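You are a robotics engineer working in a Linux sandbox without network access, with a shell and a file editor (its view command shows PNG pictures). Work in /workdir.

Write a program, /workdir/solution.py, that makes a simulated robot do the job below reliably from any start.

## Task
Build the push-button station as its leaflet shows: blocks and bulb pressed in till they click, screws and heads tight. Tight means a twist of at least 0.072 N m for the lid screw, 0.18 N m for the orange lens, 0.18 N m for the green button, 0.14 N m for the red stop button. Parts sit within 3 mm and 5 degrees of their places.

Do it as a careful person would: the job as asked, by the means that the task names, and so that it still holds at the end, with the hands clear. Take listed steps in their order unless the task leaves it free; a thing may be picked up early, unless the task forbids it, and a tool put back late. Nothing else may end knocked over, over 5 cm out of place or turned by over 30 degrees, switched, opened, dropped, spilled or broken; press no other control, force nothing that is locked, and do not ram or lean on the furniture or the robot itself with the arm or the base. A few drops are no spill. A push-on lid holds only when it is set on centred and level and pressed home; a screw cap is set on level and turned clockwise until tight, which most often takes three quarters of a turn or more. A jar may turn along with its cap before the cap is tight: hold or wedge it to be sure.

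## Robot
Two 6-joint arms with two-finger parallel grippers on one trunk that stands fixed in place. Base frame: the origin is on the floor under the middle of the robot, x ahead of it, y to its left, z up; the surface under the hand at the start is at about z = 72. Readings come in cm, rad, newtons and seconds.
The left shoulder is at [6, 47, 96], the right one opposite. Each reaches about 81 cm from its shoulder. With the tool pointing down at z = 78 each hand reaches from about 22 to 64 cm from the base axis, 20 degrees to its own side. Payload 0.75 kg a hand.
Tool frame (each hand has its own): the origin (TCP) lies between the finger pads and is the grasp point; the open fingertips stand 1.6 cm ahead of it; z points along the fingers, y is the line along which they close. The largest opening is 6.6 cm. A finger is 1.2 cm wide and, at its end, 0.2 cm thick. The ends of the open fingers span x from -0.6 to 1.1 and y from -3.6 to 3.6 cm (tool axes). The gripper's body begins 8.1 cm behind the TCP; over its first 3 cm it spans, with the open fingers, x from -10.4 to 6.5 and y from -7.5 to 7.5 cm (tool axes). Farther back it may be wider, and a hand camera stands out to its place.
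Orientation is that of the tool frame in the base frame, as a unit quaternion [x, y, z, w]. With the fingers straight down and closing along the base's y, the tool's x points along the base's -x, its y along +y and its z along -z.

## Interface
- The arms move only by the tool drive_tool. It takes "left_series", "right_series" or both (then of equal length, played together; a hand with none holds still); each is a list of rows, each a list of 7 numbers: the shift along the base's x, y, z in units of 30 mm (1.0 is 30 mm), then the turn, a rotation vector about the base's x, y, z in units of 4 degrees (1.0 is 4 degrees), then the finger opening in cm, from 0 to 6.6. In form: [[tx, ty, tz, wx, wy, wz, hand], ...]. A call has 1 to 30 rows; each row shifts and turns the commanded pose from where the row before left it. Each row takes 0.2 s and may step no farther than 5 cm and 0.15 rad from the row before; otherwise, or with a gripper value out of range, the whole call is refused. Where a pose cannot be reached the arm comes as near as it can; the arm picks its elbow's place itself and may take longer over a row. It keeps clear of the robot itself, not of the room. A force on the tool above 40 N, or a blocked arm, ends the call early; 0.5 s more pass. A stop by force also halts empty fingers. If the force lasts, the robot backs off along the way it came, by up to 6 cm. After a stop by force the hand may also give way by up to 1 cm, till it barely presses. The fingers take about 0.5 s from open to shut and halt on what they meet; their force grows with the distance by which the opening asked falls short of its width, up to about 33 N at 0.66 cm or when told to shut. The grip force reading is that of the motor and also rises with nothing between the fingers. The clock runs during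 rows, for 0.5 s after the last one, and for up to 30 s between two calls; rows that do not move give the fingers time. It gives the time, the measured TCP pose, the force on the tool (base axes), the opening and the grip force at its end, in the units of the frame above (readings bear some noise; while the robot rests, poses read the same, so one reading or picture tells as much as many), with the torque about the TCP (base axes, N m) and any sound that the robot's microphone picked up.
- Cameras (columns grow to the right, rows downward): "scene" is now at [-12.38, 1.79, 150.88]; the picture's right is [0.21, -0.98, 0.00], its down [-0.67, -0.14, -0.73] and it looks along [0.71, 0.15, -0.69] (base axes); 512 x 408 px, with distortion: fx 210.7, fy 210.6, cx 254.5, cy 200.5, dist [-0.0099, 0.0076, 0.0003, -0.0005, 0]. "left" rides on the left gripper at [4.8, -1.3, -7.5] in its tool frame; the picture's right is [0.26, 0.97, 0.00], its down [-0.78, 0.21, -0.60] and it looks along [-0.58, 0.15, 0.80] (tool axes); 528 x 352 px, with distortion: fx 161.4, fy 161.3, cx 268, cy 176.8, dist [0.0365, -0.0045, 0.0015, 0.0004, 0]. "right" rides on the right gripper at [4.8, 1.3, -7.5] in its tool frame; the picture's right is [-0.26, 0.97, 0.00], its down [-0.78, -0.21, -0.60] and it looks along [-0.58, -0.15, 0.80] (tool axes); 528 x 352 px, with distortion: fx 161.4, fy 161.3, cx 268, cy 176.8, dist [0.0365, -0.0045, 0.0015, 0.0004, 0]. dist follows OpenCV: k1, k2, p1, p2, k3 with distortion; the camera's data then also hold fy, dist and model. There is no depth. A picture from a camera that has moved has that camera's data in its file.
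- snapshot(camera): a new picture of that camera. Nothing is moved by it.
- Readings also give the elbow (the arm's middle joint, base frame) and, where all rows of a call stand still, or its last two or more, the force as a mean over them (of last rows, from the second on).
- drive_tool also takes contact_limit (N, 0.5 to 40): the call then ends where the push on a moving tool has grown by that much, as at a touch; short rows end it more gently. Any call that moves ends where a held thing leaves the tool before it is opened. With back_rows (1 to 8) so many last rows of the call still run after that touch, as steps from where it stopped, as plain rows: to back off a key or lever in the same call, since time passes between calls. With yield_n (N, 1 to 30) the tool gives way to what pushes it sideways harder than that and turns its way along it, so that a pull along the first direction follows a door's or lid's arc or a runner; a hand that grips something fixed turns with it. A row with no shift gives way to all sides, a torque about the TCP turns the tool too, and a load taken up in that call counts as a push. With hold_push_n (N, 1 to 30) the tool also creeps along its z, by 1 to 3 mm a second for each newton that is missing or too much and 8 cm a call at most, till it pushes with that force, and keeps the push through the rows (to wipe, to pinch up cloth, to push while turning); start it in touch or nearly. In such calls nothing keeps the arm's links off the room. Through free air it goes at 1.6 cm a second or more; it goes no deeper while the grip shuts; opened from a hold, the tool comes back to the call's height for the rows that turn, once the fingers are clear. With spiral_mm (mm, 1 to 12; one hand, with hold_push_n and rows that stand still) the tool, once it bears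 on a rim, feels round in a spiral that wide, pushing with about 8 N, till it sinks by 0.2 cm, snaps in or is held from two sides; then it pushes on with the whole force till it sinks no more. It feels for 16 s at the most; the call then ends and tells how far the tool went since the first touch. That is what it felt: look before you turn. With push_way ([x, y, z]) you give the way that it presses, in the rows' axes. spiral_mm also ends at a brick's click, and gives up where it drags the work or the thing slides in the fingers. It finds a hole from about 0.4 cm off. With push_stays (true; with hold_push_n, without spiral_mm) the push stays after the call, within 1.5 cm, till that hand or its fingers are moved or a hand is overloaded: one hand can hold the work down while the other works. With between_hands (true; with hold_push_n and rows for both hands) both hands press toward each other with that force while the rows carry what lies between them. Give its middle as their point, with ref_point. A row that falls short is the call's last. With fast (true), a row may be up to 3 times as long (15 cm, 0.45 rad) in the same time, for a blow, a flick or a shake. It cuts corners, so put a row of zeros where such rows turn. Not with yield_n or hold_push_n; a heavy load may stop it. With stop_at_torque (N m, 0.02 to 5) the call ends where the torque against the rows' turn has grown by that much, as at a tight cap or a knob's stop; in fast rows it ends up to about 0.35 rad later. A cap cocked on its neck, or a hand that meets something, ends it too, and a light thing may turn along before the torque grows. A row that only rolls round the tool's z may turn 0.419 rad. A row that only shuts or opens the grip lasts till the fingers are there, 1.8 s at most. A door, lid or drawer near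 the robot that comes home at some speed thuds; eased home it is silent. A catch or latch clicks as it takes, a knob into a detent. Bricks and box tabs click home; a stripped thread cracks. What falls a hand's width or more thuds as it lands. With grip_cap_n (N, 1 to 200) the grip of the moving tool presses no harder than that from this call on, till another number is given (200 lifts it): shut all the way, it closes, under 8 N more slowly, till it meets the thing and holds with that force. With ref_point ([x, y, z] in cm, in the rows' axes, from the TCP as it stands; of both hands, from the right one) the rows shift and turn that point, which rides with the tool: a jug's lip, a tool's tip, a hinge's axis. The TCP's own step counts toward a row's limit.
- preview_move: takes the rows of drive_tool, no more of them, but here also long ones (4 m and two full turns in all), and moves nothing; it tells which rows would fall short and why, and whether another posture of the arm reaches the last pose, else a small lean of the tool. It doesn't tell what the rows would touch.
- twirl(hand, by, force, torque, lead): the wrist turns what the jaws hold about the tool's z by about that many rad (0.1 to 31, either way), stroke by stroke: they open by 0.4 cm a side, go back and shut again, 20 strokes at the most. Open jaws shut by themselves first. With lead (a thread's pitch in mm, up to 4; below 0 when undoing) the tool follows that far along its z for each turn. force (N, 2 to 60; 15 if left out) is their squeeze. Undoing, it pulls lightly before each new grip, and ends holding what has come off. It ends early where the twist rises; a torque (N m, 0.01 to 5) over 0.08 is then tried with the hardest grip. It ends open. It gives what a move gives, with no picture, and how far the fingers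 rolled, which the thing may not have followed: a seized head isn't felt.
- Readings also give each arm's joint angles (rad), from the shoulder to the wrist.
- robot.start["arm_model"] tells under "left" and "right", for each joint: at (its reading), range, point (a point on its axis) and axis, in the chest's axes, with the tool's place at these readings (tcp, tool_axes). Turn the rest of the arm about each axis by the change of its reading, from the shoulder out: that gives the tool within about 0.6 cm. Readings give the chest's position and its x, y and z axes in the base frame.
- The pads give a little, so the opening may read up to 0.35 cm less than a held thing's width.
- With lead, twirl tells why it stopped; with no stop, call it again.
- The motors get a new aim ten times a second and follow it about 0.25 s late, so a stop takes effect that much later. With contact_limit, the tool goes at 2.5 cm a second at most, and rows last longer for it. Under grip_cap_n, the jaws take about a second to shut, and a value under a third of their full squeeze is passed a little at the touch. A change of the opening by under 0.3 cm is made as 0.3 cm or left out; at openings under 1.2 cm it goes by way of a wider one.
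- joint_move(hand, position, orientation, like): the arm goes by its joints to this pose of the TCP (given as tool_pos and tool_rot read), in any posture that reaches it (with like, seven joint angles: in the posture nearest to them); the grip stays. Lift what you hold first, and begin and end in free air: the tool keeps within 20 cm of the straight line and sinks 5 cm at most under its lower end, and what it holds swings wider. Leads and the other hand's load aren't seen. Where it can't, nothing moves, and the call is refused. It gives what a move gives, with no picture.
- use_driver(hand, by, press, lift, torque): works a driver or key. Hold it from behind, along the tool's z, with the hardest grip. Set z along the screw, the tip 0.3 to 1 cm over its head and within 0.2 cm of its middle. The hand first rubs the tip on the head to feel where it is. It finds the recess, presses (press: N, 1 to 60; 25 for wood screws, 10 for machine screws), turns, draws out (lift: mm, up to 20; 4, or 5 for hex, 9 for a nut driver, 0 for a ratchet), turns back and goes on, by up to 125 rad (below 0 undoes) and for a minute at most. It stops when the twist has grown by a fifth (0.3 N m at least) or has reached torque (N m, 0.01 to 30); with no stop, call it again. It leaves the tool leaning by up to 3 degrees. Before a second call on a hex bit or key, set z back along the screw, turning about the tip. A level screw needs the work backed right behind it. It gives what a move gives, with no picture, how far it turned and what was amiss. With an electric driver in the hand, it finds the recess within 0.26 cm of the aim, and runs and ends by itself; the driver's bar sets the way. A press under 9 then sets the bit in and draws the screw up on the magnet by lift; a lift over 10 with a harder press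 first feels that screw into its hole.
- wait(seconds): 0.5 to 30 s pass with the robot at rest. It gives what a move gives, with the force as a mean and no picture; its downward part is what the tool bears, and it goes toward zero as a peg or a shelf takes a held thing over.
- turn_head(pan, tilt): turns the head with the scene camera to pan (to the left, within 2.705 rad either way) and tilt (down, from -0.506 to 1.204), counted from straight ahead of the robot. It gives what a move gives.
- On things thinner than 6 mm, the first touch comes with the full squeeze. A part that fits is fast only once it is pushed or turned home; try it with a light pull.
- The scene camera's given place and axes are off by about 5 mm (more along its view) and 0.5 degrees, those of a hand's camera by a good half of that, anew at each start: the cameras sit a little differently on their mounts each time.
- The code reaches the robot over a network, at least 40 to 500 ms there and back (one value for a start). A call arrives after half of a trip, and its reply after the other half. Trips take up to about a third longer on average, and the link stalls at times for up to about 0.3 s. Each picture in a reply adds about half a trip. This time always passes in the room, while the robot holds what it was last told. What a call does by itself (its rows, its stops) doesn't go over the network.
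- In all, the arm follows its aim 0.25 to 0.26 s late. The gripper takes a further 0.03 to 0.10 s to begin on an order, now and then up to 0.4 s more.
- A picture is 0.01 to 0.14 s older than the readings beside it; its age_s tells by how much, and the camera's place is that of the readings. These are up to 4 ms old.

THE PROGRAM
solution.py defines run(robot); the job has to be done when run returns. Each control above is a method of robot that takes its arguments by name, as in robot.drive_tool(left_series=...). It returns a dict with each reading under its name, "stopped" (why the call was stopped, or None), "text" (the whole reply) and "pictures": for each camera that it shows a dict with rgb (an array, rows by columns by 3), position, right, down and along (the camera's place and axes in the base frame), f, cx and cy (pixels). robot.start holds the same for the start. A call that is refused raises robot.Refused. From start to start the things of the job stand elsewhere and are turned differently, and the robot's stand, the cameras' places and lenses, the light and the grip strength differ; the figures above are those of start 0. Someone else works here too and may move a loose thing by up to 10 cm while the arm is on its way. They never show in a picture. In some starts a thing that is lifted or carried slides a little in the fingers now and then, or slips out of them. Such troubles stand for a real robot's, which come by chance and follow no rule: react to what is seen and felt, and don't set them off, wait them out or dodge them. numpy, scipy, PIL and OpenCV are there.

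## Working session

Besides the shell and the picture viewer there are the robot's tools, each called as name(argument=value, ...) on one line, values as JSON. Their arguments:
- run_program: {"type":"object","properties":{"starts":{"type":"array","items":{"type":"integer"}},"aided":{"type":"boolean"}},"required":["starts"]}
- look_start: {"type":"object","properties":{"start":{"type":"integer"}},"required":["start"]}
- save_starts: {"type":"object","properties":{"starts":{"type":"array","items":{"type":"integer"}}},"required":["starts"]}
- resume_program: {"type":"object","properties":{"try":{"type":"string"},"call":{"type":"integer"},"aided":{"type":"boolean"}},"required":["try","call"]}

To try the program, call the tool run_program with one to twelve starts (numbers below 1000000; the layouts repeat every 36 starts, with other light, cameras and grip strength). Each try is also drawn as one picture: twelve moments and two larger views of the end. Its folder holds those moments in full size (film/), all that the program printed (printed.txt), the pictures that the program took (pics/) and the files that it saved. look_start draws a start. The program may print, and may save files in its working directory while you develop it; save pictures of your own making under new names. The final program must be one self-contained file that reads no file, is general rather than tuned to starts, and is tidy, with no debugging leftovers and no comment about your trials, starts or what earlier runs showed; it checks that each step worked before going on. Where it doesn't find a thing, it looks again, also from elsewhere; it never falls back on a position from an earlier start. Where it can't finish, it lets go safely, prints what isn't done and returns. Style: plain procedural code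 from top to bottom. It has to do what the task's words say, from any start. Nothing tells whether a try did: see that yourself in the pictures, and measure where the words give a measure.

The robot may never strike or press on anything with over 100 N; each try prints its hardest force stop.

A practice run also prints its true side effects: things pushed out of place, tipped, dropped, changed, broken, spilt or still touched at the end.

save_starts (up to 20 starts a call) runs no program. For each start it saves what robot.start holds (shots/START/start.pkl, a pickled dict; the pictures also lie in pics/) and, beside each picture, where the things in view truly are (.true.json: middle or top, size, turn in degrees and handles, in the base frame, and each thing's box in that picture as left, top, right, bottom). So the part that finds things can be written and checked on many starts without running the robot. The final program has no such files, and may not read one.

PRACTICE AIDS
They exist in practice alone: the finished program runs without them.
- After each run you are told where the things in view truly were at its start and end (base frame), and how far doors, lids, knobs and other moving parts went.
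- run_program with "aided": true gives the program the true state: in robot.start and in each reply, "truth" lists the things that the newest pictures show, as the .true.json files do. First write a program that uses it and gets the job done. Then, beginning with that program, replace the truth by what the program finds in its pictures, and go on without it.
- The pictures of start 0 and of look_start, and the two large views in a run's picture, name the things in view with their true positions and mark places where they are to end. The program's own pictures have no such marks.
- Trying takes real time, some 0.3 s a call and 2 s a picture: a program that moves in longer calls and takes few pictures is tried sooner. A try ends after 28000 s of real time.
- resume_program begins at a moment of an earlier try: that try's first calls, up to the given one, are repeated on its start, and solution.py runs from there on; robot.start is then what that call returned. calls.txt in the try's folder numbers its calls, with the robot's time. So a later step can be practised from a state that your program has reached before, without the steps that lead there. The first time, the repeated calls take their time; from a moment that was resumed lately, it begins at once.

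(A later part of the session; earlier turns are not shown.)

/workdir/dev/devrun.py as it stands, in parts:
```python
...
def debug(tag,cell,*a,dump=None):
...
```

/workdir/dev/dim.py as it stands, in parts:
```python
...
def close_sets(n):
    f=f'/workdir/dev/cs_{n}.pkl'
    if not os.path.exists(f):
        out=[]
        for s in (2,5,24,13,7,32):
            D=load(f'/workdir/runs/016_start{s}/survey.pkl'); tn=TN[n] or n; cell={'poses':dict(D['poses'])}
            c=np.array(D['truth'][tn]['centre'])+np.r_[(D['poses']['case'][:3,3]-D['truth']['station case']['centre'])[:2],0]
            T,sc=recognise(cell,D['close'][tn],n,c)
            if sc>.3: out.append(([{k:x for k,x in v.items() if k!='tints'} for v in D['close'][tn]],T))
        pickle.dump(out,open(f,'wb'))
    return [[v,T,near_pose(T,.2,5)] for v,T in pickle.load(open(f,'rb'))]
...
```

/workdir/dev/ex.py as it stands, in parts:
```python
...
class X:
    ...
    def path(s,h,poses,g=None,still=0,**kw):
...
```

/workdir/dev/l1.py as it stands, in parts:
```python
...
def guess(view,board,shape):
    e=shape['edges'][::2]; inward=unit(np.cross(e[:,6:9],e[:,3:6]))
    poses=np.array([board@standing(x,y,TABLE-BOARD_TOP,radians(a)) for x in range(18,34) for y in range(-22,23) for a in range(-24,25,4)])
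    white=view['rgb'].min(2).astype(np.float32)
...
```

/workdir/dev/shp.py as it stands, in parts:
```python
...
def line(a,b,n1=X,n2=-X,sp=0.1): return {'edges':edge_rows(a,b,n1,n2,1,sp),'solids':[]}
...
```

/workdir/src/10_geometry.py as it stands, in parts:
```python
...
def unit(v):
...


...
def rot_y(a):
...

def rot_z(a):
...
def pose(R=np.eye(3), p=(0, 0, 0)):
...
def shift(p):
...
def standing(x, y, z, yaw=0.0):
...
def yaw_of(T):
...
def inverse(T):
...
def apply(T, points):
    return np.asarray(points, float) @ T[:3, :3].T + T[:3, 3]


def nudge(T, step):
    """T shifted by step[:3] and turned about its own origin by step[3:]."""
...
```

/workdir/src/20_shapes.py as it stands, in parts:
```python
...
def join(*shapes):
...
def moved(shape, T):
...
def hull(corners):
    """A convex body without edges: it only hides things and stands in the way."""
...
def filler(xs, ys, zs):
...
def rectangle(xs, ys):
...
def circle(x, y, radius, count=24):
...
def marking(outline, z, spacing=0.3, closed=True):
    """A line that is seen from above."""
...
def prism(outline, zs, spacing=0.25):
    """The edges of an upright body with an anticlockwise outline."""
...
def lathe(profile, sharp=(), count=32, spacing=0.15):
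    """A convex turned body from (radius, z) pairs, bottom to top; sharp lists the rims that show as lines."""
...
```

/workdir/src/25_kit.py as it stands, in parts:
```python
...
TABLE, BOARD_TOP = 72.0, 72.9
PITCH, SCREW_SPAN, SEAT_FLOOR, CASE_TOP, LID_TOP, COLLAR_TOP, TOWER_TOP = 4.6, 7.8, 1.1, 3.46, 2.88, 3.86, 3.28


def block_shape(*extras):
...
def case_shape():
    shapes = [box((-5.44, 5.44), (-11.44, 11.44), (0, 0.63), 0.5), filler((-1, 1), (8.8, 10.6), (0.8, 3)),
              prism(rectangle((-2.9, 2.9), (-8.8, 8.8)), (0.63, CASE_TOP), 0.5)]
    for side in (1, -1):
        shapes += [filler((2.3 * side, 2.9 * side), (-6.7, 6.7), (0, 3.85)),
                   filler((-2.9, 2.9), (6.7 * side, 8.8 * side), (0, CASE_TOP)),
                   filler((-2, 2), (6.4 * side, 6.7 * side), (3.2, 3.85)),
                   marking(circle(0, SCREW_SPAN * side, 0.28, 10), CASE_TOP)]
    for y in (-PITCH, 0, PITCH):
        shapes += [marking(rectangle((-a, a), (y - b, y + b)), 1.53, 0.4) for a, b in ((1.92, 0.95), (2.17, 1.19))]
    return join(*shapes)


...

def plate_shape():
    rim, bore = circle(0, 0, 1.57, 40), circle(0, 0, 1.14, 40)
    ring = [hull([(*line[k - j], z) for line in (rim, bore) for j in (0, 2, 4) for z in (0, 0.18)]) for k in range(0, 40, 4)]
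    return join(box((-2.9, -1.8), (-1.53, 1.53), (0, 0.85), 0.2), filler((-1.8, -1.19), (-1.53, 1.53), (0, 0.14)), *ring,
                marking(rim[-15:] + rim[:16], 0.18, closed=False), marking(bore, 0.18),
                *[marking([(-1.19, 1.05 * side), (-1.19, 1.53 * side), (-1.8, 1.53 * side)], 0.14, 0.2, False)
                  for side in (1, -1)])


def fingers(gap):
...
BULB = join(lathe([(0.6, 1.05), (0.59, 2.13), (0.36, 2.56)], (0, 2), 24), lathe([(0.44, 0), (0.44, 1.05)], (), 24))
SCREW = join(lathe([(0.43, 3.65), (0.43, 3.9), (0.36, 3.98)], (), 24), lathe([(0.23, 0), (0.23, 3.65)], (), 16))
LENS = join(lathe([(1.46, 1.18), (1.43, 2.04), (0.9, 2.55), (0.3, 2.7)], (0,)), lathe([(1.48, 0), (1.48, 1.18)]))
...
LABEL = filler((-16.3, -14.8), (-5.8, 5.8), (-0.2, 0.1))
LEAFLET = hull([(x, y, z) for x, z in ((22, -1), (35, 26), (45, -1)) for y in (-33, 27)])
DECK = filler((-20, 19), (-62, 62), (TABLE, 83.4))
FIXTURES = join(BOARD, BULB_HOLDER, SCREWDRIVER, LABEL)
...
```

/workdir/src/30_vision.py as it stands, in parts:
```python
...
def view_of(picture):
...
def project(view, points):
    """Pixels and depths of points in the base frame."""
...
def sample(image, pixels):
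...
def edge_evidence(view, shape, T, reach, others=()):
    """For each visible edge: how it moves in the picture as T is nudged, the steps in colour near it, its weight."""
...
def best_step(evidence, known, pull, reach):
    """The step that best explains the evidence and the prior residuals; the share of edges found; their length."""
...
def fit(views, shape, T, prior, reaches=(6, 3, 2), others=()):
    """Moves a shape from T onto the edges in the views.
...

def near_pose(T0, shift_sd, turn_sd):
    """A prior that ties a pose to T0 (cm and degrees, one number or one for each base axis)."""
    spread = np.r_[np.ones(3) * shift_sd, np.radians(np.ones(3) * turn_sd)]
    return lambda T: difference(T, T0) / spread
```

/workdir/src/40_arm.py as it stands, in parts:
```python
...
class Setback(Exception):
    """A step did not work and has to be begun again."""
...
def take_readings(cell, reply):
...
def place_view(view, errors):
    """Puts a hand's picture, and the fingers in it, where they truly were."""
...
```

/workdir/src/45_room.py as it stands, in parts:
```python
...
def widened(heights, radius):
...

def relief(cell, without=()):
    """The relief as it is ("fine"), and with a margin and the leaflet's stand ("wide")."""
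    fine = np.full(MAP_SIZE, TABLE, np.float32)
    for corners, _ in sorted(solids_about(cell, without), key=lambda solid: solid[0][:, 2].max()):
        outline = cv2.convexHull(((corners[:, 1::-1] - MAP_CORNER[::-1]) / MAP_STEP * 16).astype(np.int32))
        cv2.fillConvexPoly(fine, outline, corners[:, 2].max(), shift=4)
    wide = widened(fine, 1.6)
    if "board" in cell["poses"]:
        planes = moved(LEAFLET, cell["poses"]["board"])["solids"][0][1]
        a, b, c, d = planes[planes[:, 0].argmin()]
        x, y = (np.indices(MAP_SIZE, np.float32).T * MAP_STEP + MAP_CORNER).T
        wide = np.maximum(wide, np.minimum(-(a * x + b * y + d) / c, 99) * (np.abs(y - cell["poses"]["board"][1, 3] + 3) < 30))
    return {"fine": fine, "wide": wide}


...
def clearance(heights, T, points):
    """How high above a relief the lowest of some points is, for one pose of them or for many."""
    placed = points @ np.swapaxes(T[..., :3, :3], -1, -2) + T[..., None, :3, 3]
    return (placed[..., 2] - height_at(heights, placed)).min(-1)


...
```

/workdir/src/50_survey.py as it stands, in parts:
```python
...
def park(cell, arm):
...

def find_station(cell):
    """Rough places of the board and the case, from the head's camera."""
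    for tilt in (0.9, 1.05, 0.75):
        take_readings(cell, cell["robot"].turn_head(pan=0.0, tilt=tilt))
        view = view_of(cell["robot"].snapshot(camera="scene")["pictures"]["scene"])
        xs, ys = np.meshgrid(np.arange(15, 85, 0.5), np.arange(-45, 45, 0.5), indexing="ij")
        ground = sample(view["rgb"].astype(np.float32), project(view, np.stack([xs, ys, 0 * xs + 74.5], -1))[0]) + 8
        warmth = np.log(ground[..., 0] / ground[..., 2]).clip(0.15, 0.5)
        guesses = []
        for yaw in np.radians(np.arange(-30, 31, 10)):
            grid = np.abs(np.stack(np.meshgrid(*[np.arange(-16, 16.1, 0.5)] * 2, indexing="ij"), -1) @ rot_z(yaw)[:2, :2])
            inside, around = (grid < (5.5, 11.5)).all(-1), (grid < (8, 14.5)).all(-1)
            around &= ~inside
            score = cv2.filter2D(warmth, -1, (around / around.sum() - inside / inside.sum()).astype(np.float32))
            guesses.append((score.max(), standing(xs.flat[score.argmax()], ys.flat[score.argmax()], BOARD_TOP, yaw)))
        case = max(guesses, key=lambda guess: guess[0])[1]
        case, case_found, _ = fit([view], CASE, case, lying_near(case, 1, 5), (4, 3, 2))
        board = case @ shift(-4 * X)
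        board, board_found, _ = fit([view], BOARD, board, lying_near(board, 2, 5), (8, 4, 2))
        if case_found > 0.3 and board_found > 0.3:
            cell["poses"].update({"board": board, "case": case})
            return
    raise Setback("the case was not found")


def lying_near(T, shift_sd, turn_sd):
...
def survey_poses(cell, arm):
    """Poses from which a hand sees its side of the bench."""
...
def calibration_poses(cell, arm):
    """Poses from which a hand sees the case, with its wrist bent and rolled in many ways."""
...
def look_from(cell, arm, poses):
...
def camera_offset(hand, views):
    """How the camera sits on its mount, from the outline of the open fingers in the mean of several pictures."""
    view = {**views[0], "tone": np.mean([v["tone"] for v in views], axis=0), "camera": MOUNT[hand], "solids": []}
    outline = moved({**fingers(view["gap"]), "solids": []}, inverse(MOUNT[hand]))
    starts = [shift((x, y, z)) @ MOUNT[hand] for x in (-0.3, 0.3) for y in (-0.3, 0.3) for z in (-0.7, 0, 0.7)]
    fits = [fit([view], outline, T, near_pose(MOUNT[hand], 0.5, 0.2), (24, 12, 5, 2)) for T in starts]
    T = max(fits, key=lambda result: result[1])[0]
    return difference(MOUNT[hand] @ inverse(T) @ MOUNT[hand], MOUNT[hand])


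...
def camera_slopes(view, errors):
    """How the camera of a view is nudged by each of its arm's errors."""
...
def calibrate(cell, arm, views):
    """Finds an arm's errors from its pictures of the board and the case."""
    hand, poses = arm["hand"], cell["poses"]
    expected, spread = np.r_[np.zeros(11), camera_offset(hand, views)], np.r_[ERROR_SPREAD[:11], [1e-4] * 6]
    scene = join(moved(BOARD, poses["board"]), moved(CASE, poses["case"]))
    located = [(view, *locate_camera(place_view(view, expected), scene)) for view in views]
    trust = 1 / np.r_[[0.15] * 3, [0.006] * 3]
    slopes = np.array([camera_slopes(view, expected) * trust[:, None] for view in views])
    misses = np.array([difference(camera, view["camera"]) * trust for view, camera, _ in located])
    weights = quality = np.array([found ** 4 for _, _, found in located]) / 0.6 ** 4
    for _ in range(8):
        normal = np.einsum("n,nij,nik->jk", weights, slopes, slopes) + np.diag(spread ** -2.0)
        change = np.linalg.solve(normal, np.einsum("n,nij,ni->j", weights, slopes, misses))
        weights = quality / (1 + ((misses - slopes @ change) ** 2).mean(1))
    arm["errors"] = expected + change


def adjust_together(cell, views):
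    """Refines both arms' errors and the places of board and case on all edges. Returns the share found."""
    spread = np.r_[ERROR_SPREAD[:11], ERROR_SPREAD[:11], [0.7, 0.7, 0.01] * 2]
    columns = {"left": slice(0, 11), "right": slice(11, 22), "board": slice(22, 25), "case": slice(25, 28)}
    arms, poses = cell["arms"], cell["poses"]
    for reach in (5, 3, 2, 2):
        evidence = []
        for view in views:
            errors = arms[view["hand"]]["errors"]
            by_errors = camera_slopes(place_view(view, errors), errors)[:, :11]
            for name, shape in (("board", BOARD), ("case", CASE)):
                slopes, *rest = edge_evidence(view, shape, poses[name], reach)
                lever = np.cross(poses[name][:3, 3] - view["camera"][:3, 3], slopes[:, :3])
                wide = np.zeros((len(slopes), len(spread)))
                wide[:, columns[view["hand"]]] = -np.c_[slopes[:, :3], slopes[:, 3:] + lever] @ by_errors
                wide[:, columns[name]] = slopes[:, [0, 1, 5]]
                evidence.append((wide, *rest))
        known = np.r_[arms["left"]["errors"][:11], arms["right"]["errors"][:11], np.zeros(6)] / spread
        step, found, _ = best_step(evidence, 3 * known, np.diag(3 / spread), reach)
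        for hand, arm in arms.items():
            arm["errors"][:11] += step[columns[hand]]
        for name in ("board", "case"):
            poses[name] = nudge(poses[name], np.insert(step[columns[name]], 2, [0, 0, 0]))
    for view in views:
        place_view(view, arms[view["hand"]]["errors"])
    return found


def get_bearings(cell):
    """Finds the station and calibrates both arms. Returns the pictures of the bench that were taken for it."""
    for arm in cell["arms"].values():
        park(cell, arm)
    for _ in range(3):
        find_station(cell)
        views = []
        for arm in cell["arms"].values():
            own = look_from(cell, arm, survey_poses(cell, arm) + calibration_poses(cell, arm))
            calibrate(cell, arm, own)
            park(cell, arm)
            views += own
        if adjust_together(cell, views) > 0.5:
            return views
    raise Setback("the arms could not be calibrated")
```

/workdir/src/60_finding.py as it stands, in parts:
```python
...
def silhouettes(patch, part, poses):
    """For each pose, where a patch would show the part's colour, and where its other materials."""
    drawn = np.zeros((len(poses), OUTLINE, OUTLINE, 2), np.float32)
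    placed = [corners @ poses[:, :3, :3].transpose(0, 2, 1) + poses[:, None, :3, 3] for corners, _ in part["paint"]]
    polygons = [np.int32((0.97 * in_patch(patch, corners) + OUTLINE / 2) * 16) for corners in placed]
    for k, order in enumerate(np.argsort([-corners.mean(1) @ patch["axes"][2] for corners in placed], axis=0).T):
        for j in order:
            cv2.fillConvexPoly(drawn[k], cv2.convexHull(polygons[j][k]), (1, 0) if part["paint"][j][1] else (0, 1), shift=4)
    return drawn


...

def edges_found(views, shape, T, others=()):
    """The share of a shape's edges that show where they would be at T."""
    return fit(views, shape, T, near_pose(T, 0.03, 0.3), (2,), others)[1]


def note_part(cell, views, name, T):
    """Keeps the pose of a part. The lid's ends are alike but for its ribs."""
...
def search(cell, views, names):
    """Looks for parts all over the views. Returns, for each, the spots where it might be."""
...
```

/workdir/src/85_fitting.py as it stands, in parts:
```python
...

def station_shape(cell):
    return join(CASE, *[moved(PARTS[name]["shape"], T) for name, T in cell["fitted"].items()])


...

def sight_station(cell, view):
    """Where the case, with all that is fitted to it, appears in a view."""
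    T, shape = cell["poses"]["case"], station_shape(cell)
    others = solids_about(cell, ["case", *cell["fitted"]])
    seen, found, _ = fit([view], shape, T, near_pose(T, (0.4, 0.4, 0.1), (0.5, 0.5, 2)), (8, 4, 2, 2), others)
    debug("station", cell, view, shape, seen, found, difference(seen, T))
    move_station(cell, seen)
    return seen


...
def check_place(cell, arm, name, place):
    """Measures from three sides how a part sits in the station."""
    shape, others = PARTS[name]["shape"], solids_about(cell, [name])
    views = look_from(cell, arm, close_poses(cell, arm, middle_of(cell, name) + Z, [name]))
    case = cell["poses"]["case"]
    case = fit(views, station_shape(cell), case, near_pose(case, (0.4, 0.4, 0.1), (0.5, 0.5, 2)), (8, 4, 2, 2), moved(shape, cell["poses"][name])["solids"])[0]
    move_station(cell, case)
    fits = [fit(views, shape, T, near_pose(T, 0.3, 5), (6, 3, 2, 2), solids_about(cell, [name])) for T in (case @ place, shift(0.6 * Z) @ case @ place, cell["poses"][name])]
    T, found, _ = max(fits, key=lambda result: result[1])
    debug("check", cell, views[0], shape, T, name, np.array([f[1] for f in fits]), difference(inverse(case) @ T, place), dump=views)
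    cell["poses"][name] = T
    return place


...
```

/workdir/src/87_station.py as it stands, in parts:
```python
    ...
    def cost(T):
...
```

View /workdir/v/a.png

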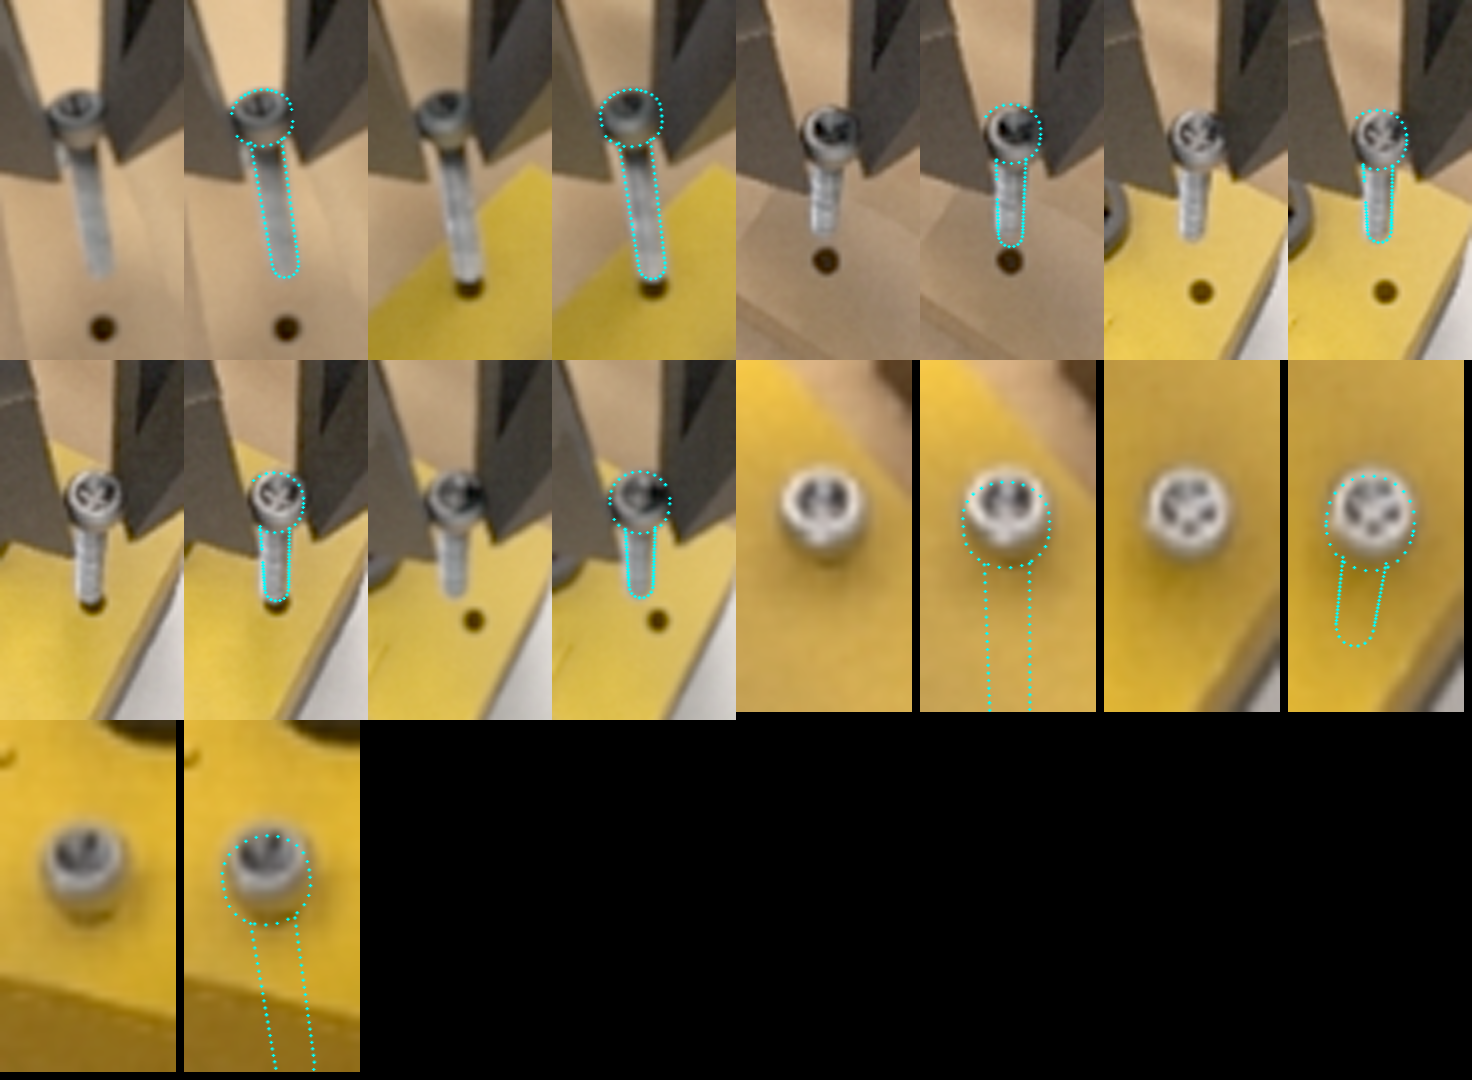

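```bash
cd /workdir && cp -r src /tmp/src_025 && python - <<'E'
import re
def sub(f,a,b,c=1):
    s=open('src/'+f).read(); assert a in s,(f,a); open('src/'+f,'w').write(s.replace(a,b) if c==0 else s.replace(a,b,c))
def fn(f,name,new):
    s=open('src/'+f).read(); m=re.search(r'^def '+name+r'\(.*?(?=^\S|\Z)',s[:],re.S|re.M)
    i=s.index('def '+name+'('); m=re.search(r'\n\n\n(?=\S)|\Z',s[i:]); j=i+m.start()
    open('src/'+f,'w').write((s[:i]+new.strip('\n')+s[j:] if new else s[:i]+s[j:].lstrip('\n')).rstrip('\n')+'\n')
open('dev/ed.py','w').write('''import re,glob
def _f(a):
    fs=[f for f in sorted(glob.glob('/workdir/src/*.py')) if a in open(f).read()]; assert len(fs)==1,(a,fs); return fs[0]
def sub(a,b):
    f=_f(a); s=open(f).read(); assert s.count(a)==1,(a,s.count(a)); open(f,'w').write(s.replace(a,b))
def fn(name,new):
    f=_f('\\ndef '+name+'('); s=open(f).read(); i=s.index('\\ndef '+name+'(')+1; j=i+re.search(r'\\n\\n\\n(?=\\S)|\\Z',s[i:]).start()
    open(f,'w').write((s[:i]+new.strip('\\n')+s[j:] if new else s[:i]+s[j:].lstrip('\\n')).rstrip('\\n')+'\\n')
''')
E
cd dev && python - <<'E'
from ed import *
# ---- kit
sub('''    shapes = [box((-5.44, 5.44), (-11.44, 11.44), (0, 0.63), 0.5), filler((-1, 1), (8.8, 10.6), (0.8, 3)),
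              prism(''','''    shapes = [box((-5.44, 5.44), (-11.44, 11.44), (0, 0.63), 0.5), filler((-1, 1), (8.8, 10.6), (0.8, 3)),
              filler((-2.3, 2.3), (-6.7, 6.7), (0, 1.45)), prism(''')
fn('plate_shape','''
def plate_shape():
    rim, bore = circle(0, 0, 1.56, 40), circle(0, 0, 1.13, 40)
    ring = [hull([(*line[k - j], z) for line in (rim, bore) for j in (0, 2, 4) for z in (0, RING)]) for k in range(0, 40, 4)]
    return join(box((-2.89, -1.76), (-1.53, 1.53), (0, 0.84), 0.2), filler((-1.76, -1.2), (-1.53, 1.53), (0, 0.14)), *ring,
                marking(rim[-15:] + rim[:16], RING, closed=False), marking(bore, RING),
                *[marking([(-1.2, 1.05 * side), (-1.2, 1.53 * side), (-1.76, 1.53 * side)], 0.14, 0.2, False)
                  for side in (1, -1)])
''')
sub('''TOWER_TOP = 4.6, 7.8, 1.1, 3.46, 2.88, 3.86, 3.28
''','''TOWER_TOP = 4.6, 7.8, 1.1, 3.46, 2.88, 3.86, 3.28
RING, SHANK = 0.18, 3.62
''')
sub('''lathe([(0.43, 3.65), (0.43, 3.9), (0.36, 3.98)], (), 24), lathe([(0.23, 0), (0.23, 3.65)], (), 16))''',
    '''lathe([(0.42, SHANK), (0.42, 3.9), (0.35, 3.98)], (), 24), lathe([(0.23, 0), (0.23, SHANK)], (), 16))''')
sub('''LEAFLET = hull([(x, y, z) for x, z in ((22, -1), (35, 26), (45, -1)) for y in (-33, 27)])
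''','''LEAFLET = moved(marking(rectangle((0, 30), (-21, 21)), 0, 1.0), pose(rot_y(radians(-60)), 0.5 * Z))
EASEL = join(*[filler((x - 0.5, 19), (-21.5, 21.5), (0, min(1.75 * x + 5, 27))) for x in np.arange(0, 15, 2.5)])
''')
# ---- vision
fn('hidden','''
def first_hit(eye, points, solids, inset=0.02):
    """At what share of the way from the eye to each point the first solid is met; 1 if none is."""
    shares = np.ones(len(points))
    sight = points - eye
    way = unit(sight)
    for corners, planes in solids:
        middle = corners.mean(0)
        radius2, offset = ((corners - middle) ** 2).sum(1).max(), middle - eye
        near = np.flatnonzero(offset @ offset - (way @ offset) ** 2 < radius2)
        if len(near):
            rate = planes[:, :3] @ sight[near].T + 1e-12
            crossing = -(planes[:, :3] @ eye + planes[:, 3] + inset)[:, None] / rate
            enter, leave = np.where(rate < 0, crossing, 0).max(0).clip(0), np.where(rate > 0, crossing, 1).min(0)
            shares[near] = np.minimum(shares[near], np.where(enter < leave, enter, 1))
    return shares


def hidden(eye, points, solids, inset=0.02):
    """Which points lie behind or inside one of the solids."""
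    return first_hit(eye, points, solids, inset) < 1
''')
# ---- room
fn('solids_about','''
def solids_of(cell, name):
    shape, T = {"board": FIXTURES, "case": CASE, "leaflet": EASEL}.get(name) or PARTS[name]["shape"], cell["poses"][name]
    back = inverse(T)
    return [(apply(T, corners), planes @ back) for corners, planes in shape["solids"]]


def solids_about(cell, without=()):
    """The solids of the robot's deck and of everything that is known to stand on the bench."""
    return [solid for name in cell["poses"] if name not in without for solid in solids_of(cell, name)] + DECK["solids"]


def station_shape(cell):
    return join(CASE, *[moved(PARTS[name]["shape"], T) for name, T in cell["fitted"].items()])


def move_station(cell, T):
    """Notes a new pose of the case, and with it of all that is fitted to it."""
    case = standing(*T[:2, 3], BOARD_TOP, yaw_of(T))
    cell["poses"].update({name: case @ place for name, place in cell["fitted"].items()}, case=case)
''')
fn('relief','''
def relief(cell, without=()):
    """The relief as it is ("fine") and with a margin ("wide")."""
    fine = np.full(MAP_SIZE, TABLE, np.float32)
    for corners, _ in sorted(solids_about(cell, without), key=lambda solid: solid[0][:, 2].max()):
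        outline = cv2.convexHull(((corners[:, 1::-1] - MAP_CORNER[::-1]) / MAP_STEP * 16).astype(np.int32))
        cv2.fillConvexPoly(fine, outline, corners[:, 2].max(), shift=4)
    return {"fine": fine, "wide": widened(fine, 1.6)}
''')
E
python - <<'E'
s=open('/workdir/src/85_fitting.py').read(); i=s.index('def station_shape'); j=s.index('def sight_station'); open('/workdir/src/85_fitting.py','w').write(s[:i]+s[j:])
E
cat > ../src/27_parts.py <<'E'
# ---------------------------------------------------------------- the parts

def kind(shape, tinted, rests, turns, entry, proud, grips, steady=2):
    """A kind of part.

    tinted: how many of its solids carry its colour. rests: the sides that it can rest on, each as its own upward
    direction; it may be put down on the first steady ones. turns: in how many turns it looks the same.
    entry: how high over its place it meets the rim. proud: how high it may stand before it is pressed or screwed home.
    grips: for each the middle, the closing axis, the width and a cost.
    """
    corners = np.vstack([corners for corners, _ in shape["solids"]])
    middle = (corners.min(0) + corners.max(0)) / 2
    return {"shape": shape, "paint": [(solid[0], k < tinted) for k, solid in enumerate(shape["solids"])],
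            "rests": unit(rests), "steady": steady, "turns": turns, "entry": entry, "proud": proud, "grips": grips,
            "corners": corners, "middle": middle, "radius": np.linalg.norm(corners - middle, axis=1).max(),
            "lying height": 0.55 * np.ptp(corners, axis=0).min()}


def block_kind(shape, height):
    grips = [((0, 0, 2.8), X, 1.78, 0), ((0, 0, 2.3), Y, 1.78, 0), ((0, 0, 1.2), Y, 1.78, 0.2), ((0, 0, 1.2), X, 3.78, 0.2),
             ((1.55, 0, 1.07), Z, 2.14, 0.8), ((0, 0, height / 2), Z, height, 0.5)]
    return kind(shape, 2, [Z, Y, X], 2, 0.43, 0.24, grips)


def head_kind(shape, tinted, height, width, lean):
    head = kind(shape, tinted, [Z, X + lean * Z, -Z], ROUND, 0.8, 0.45, [((0, 0, height), Y, width, 0)])
    head["paint"].append((np.c_[circle(0, 0, 1.05, 12), np.zeros(12)], True))
    return head


ROUND = 24
LAMP, SWITCH = block_kind(LAMP_BLOCK, TOWER_TOP), block_kind(SWITCH_BLOCK, 3.78)
PILOT_BULB = kind(BULB, 1, [X, Z], ROUND, 0.85, 0.66, [((0, 0, 1.75), Y, 1.18, 0)], 1)
COVER = kind(LID, 1, [Z], 1, 0.39, 0.05, [((0, 0, 3.6), axis, 2.18, 0) for axis in (X, Y)])
LID_SCREW = kind(SCREW, 2, [X + 0.055 * Z], ROUND, SHANK, 0.8, [((0, 0, 3.8), Y, 0.86, 0)])
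LEGEND = kind(PLATE, 12, [Z, X, -Z - 0.2 * X], 1, 0.98, 0.1,
              [((-2.33, 0, 0.7), Y, 3.06, 0)] + [((-2.33, y, 0.8), X, 1.13, 0.5 + abs(y)) for y in (-1, 0, 1)])
FACE = CASE_TOP + LID_TOP

PARTS = {
    "white lamp block": {**LAMP, "colour": "white", "place": (0, PITCH, SEAT_FLOOR)},
    "green switch block": {**SWITCH, "colour": "green", "place": (0, 0, SEAT_FLOOR)},
    "red switch block": {**SWITCH, "colour": "red", "place": (0, -PITCH, SEAT_FLOOR)},
    "bulb": {**PILOT_BULB, "colour": "cream", "place": (0, PITCH, SEAT_FLOOR + TOWER_TOP - 0.85)},
    "lid": {**COVER, "colour": "yellow", "place": (0, 0, CASE_TOP)},
    "right screw": {**LID_SCREW, "colour": "steel", "place": (0, -SCREW_SPAN, FACE - SHANK)},
    "left screw": {**LID_SCREW, "colour": "steel", "place": (0, SCREW_SPAN, FACE - SHANK)},
    "black plate": {**LEGEND, "colour": "black", "place": (0, 0, FACE)},
    "white plate": {**LEGEND, "colour": "white", "place": (0, PITCH, FACE)},
    "red plate": {**LEGEND, "colour": "red", "place": (0, -PITCH, FACE)},
    "green button": {**head_kind(GREEN_BUTTON, 2, 0.9, 3.0, 0), "colour": "green", "place": (0, 0, FACE + RING)},
    "orange lens": {**head_kind(LENS, 1, 1.2, 2.96, 0), "colour": "orange", "place": (0, PITCH, FACE + RING)},
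    "red stop button": {**head_kind(STOP_BUTTON, 1, 2.1, 3.76, 0.23), "colour": "red", "place": (0, -PITCH, FACE + RING)},
}
SNAPS = ["white lamp block", "green switch block", "red switch block", "bulb"]

# For threaded parts: the twist that is asked for, the height of the fingertips over the foot, and the width there.
THREADS = {"left screw": (0.072, 3.72, 0.86), "right screw": (0.072, 3.72, 0.86), "green button": (0.18, 0.95, 3.0),
           "orange lens": (0.18, 1.0, 2.96), "red stop button": (0.14, 1.85, 3.76)}

STATION = {"shape": join(CASE, *[moved(part["shape"], shift(part["place"])) for part in PARTS.values()]),
           "grips": [((0, y, 2.6), X, 5.8, 0) for y in (-7, 7)]}
E
python - <<'E'
import sys; sys.path.insert(0,'/workdir/dev')
from ed import *
fn('find_station','''
def find_case(view):
    """Roughly where a view from the head shows the case's grey base amid the board's wood."""
    xs, ys = np.meshgrid(np.arange(15, 85, 0.5), np.arange(-45, 45, 0.5), indexing="ij")
    ground = sample(view["rgb"].astype(np.float32), project(view, np.stack([xs, ys, 0 * xs + 74.5], -1))[0]) + 8
    warmth = np.log(ground[..., 0] / ground[..., 2])
    wood = np.where(warmth > np.median(warmth[warmth > 0.3]) + 0.35, 0.25, warmth.clip(0.15, 0.5))
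    guesses = []
    for yaw in np.radians(np.arange(-30, 31, 10)):
        grid = np.abs(np.stack(np.meshgrid(*[np.arange(-16, 16.1, 0.5)] * 2, indexing="ij"), -1) @ rot_z(yaw)[:2, :2])
        inside, around = (grid < (5.5, 11.5)).all(-1), (grid < (8, 14.5)).all(-1)
        around &= ~inside
        score = cv2.filter2D(wood, -1, (around / around.sum() - inside / inside.sum()).astype(np.float32))
        guesses.append((score.max(), standing(xs.flat[score.argmax()], ys.flat[score.argmax()], BOARD_TOP, yaw)))
    return max(guesses, key=lambda guess: guess[0])[1]


def find_leaflet(view, board):
    """Roughly where a view from the head shows the bright leaflet behind the board."""
    edges = LEAFLET["edges"][::2]
    inward = unit(np.cross(edges[:, 6:9], edges[:, 3:6]))
    poses = np.array([board @ standing(x, y, TABLE - BOARD_TOP, radians(yaw))
                      for x, y, yaw in product(range(18, 38), range(-26, 27), range(-24, 25, 4))])
    brightness = view["rgb"].min(2).astype(np.float32)
    inside, outside = (sample(brightness, project(view, apply(poses, edges[:, :3] + k * inward))[0]) for k in (0.8, -0.8))
    return poses[(inside - outside).clip(-30, 60).mean(1).argmax()]


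def find_station(cell):
    """Rough places of the case, the board and the leaflet, from the head's camera."""
    poses = cell["poses"]
    for tilt in (0.9, 1.05, 0.75):
        take_readings(cell, cell["robot"].turn_head(pan=0.0, tilt=tilt))
        view = view_of(cell["robot"].snapshot(camera="scene")["pictures"]["scene"])
        guesses = [find_case(view)] + [poses[name] for name in poses if name == "case"]
        case, case_found, _ = best_fit([fit([view], station_shape(cell), T, lying_near(T, 1, 5), (4, 3, 2)) for T in guesses])
        guesses = [case @ shift(-4 * X)] + [poses[name] for name in poses if name == "board"]
        board, board_found, _ = best_fit([fit([view], BOARD, T, lying_near(T, 2, 5), (8, 4, 2)) for T in guesses])
        if case_found > 0.3 and board_found > 0.3:
            poses.update(board=board, leaflet=find_leaflet(view, board))
            move_station(cell, case)
            return
    raise Setback("the case was not found")
''')
sub('''def near_pose(''','''def best_fit(results):
    return max(results, key=lambda result: result[1])


def near_pose(''')
sub('''    return np.asarray(points, float) @ T[:3, :3].T + T[:3, 3]
''','''    """Points moved by a pose, or by each of a stack of poses."""
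    return np.asarray(points, float) @ np.swapaxes(T[..., :3, :3], -1, -2) + (T[:3, 3] if T.ndim == 2 else T[:, None, :3, 3])
''')
sub('''    placed = points @ np.swapaxes(T[..., :3, :3], -1, -2) + T[..., None, :3, 3]
''','''    placed = apply(T, points)
''')
sub('''corners @ poses[:, :3, :3].transpose(0, 2, 1) + poses[:, None, :3, 3]''','apply(poses, corners)')
sub('''    T = max(fits, key=lambda result: result[1])[0]
''','''    T = best_fit(fits)[0]
''')
sub('''    T, found, _ = max(fits, key=lambda result: result[1])
    return camera @''','''    T, found, _ = best_fit(fits)
    return camera @''')
fn('adjust_together','''
def adjust_together(cell, views):
    """Refines both arms' errors and the places of board and case on all edges. Returns the lesser share found."""
    spread = np.r_[ERROR_SPREAD[:11], ERROR_SPREAD[:11], [0.7, 0.7, 0.03] * 2]
    columns = {"left": slice(0, 11), "right": slice(11, 22), "board": slice(22, 25), "case": slice(25, 28)}
    arms, poses, shapes = cell["arms"], cell["poses"], {"board": BOARD, "case": station_shape(cell)}
    for reach in (5, 3, 2, 2):
        evidence = []
        for view in views:
            errors = arms[view["hand"]]["errors"]
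            by_errors = camera_slopes(place_view(view, errors), errors)[:, :11]
            for name, shape in shapes.items():
                slopes, *rest = edge_evidence(view, shape, poses[name], reach)
                lever = np.cross(poses[name][:3, 3] - view["camera"][:3, 3], slopes[:, :3])
                wide = np.zeros((len(slopes), len(spread)))
                wide[:, columns[view["hand"]]] = -np.c_[slopes[:, :3], slopes[:, 3:] + lever] @ by_errors
                wide[:, columns[name]] = slopes[:, [0, 1, 5]]
                evidence.append((wide, *rest))
        known = np.r_[arms["left"]["errors"][:11], arms["right"]["errors"][:11], np.zeros(6)] / spread
        step = best_step(evidence, 3 * known, np.diag(3 / spread), reach)[0]
        for hand, arm in arms.items():
            arm["errors"][:11] += step[columns[hand]]
        for name in shapes:
            poses[name] = nudge(poses[name], np.insert(step[columns[name]], 2, [0, 0, 0]))
    move_station(cell, poses["case"])
    for view in views:
        place_view(view, arms[view["hand"]]["errors"])
    return min(edges_found(views, shape, poses[name]) for name, shape in shapes.items())
''')
fn('get_bearings','''
def survey(cell):
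    """Looks over the whole bench with both hands, to calibrate them and to place the station. Returns the pictures."""
    arms, poses = cell["arms"].values(), cell["poses"]
    for arm in arms:
        park(cell, arm)
    for afresh in ("case" not in poses, True, True):
        if afresh:
            find_station(cell)
        views = []
        for arm in arms:
            own = look_from(cell, arm, survey_poses(cell, arm) + calibration_poses(cell, arm))
            if afresh:
                calibrate(cell, arm, own)
            park(cell, arm)
            views += own
        found = adjust_together(cell, views)
        debug("survey", cell, found, dump=views)
        if found > 0.4:
            poses["leaflet"] = fit(views, LEAFLET, poses["leaflet"], lying_near(poses["leaflet"], 1, 3), (12, 6, 3))[0]
            return views
    raise Setback("the arms could not be calibrated")
''')
sub('''    scene = join(moved(BOARD, poses["board"]), moved(CASE, poses["case"]))''','''    scene = join(moved(BOARD, poses["board"]), moved(station_shape(cell), poses["case"]))''')
fn('edges_found','')
s=open('/workdir/src/30_vision.py').read()
open('/workdir/src/30_vision.py','w').write(s+'''

def edges_found(views, shape, T, others=()):
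    """The share of a shape's edges that show where they would be at T."""
    return fit(views, shape, T, near_pose(T, 0.03, 0.3), (2,), others)[1]
''')
E
```

```text
(no output)
```

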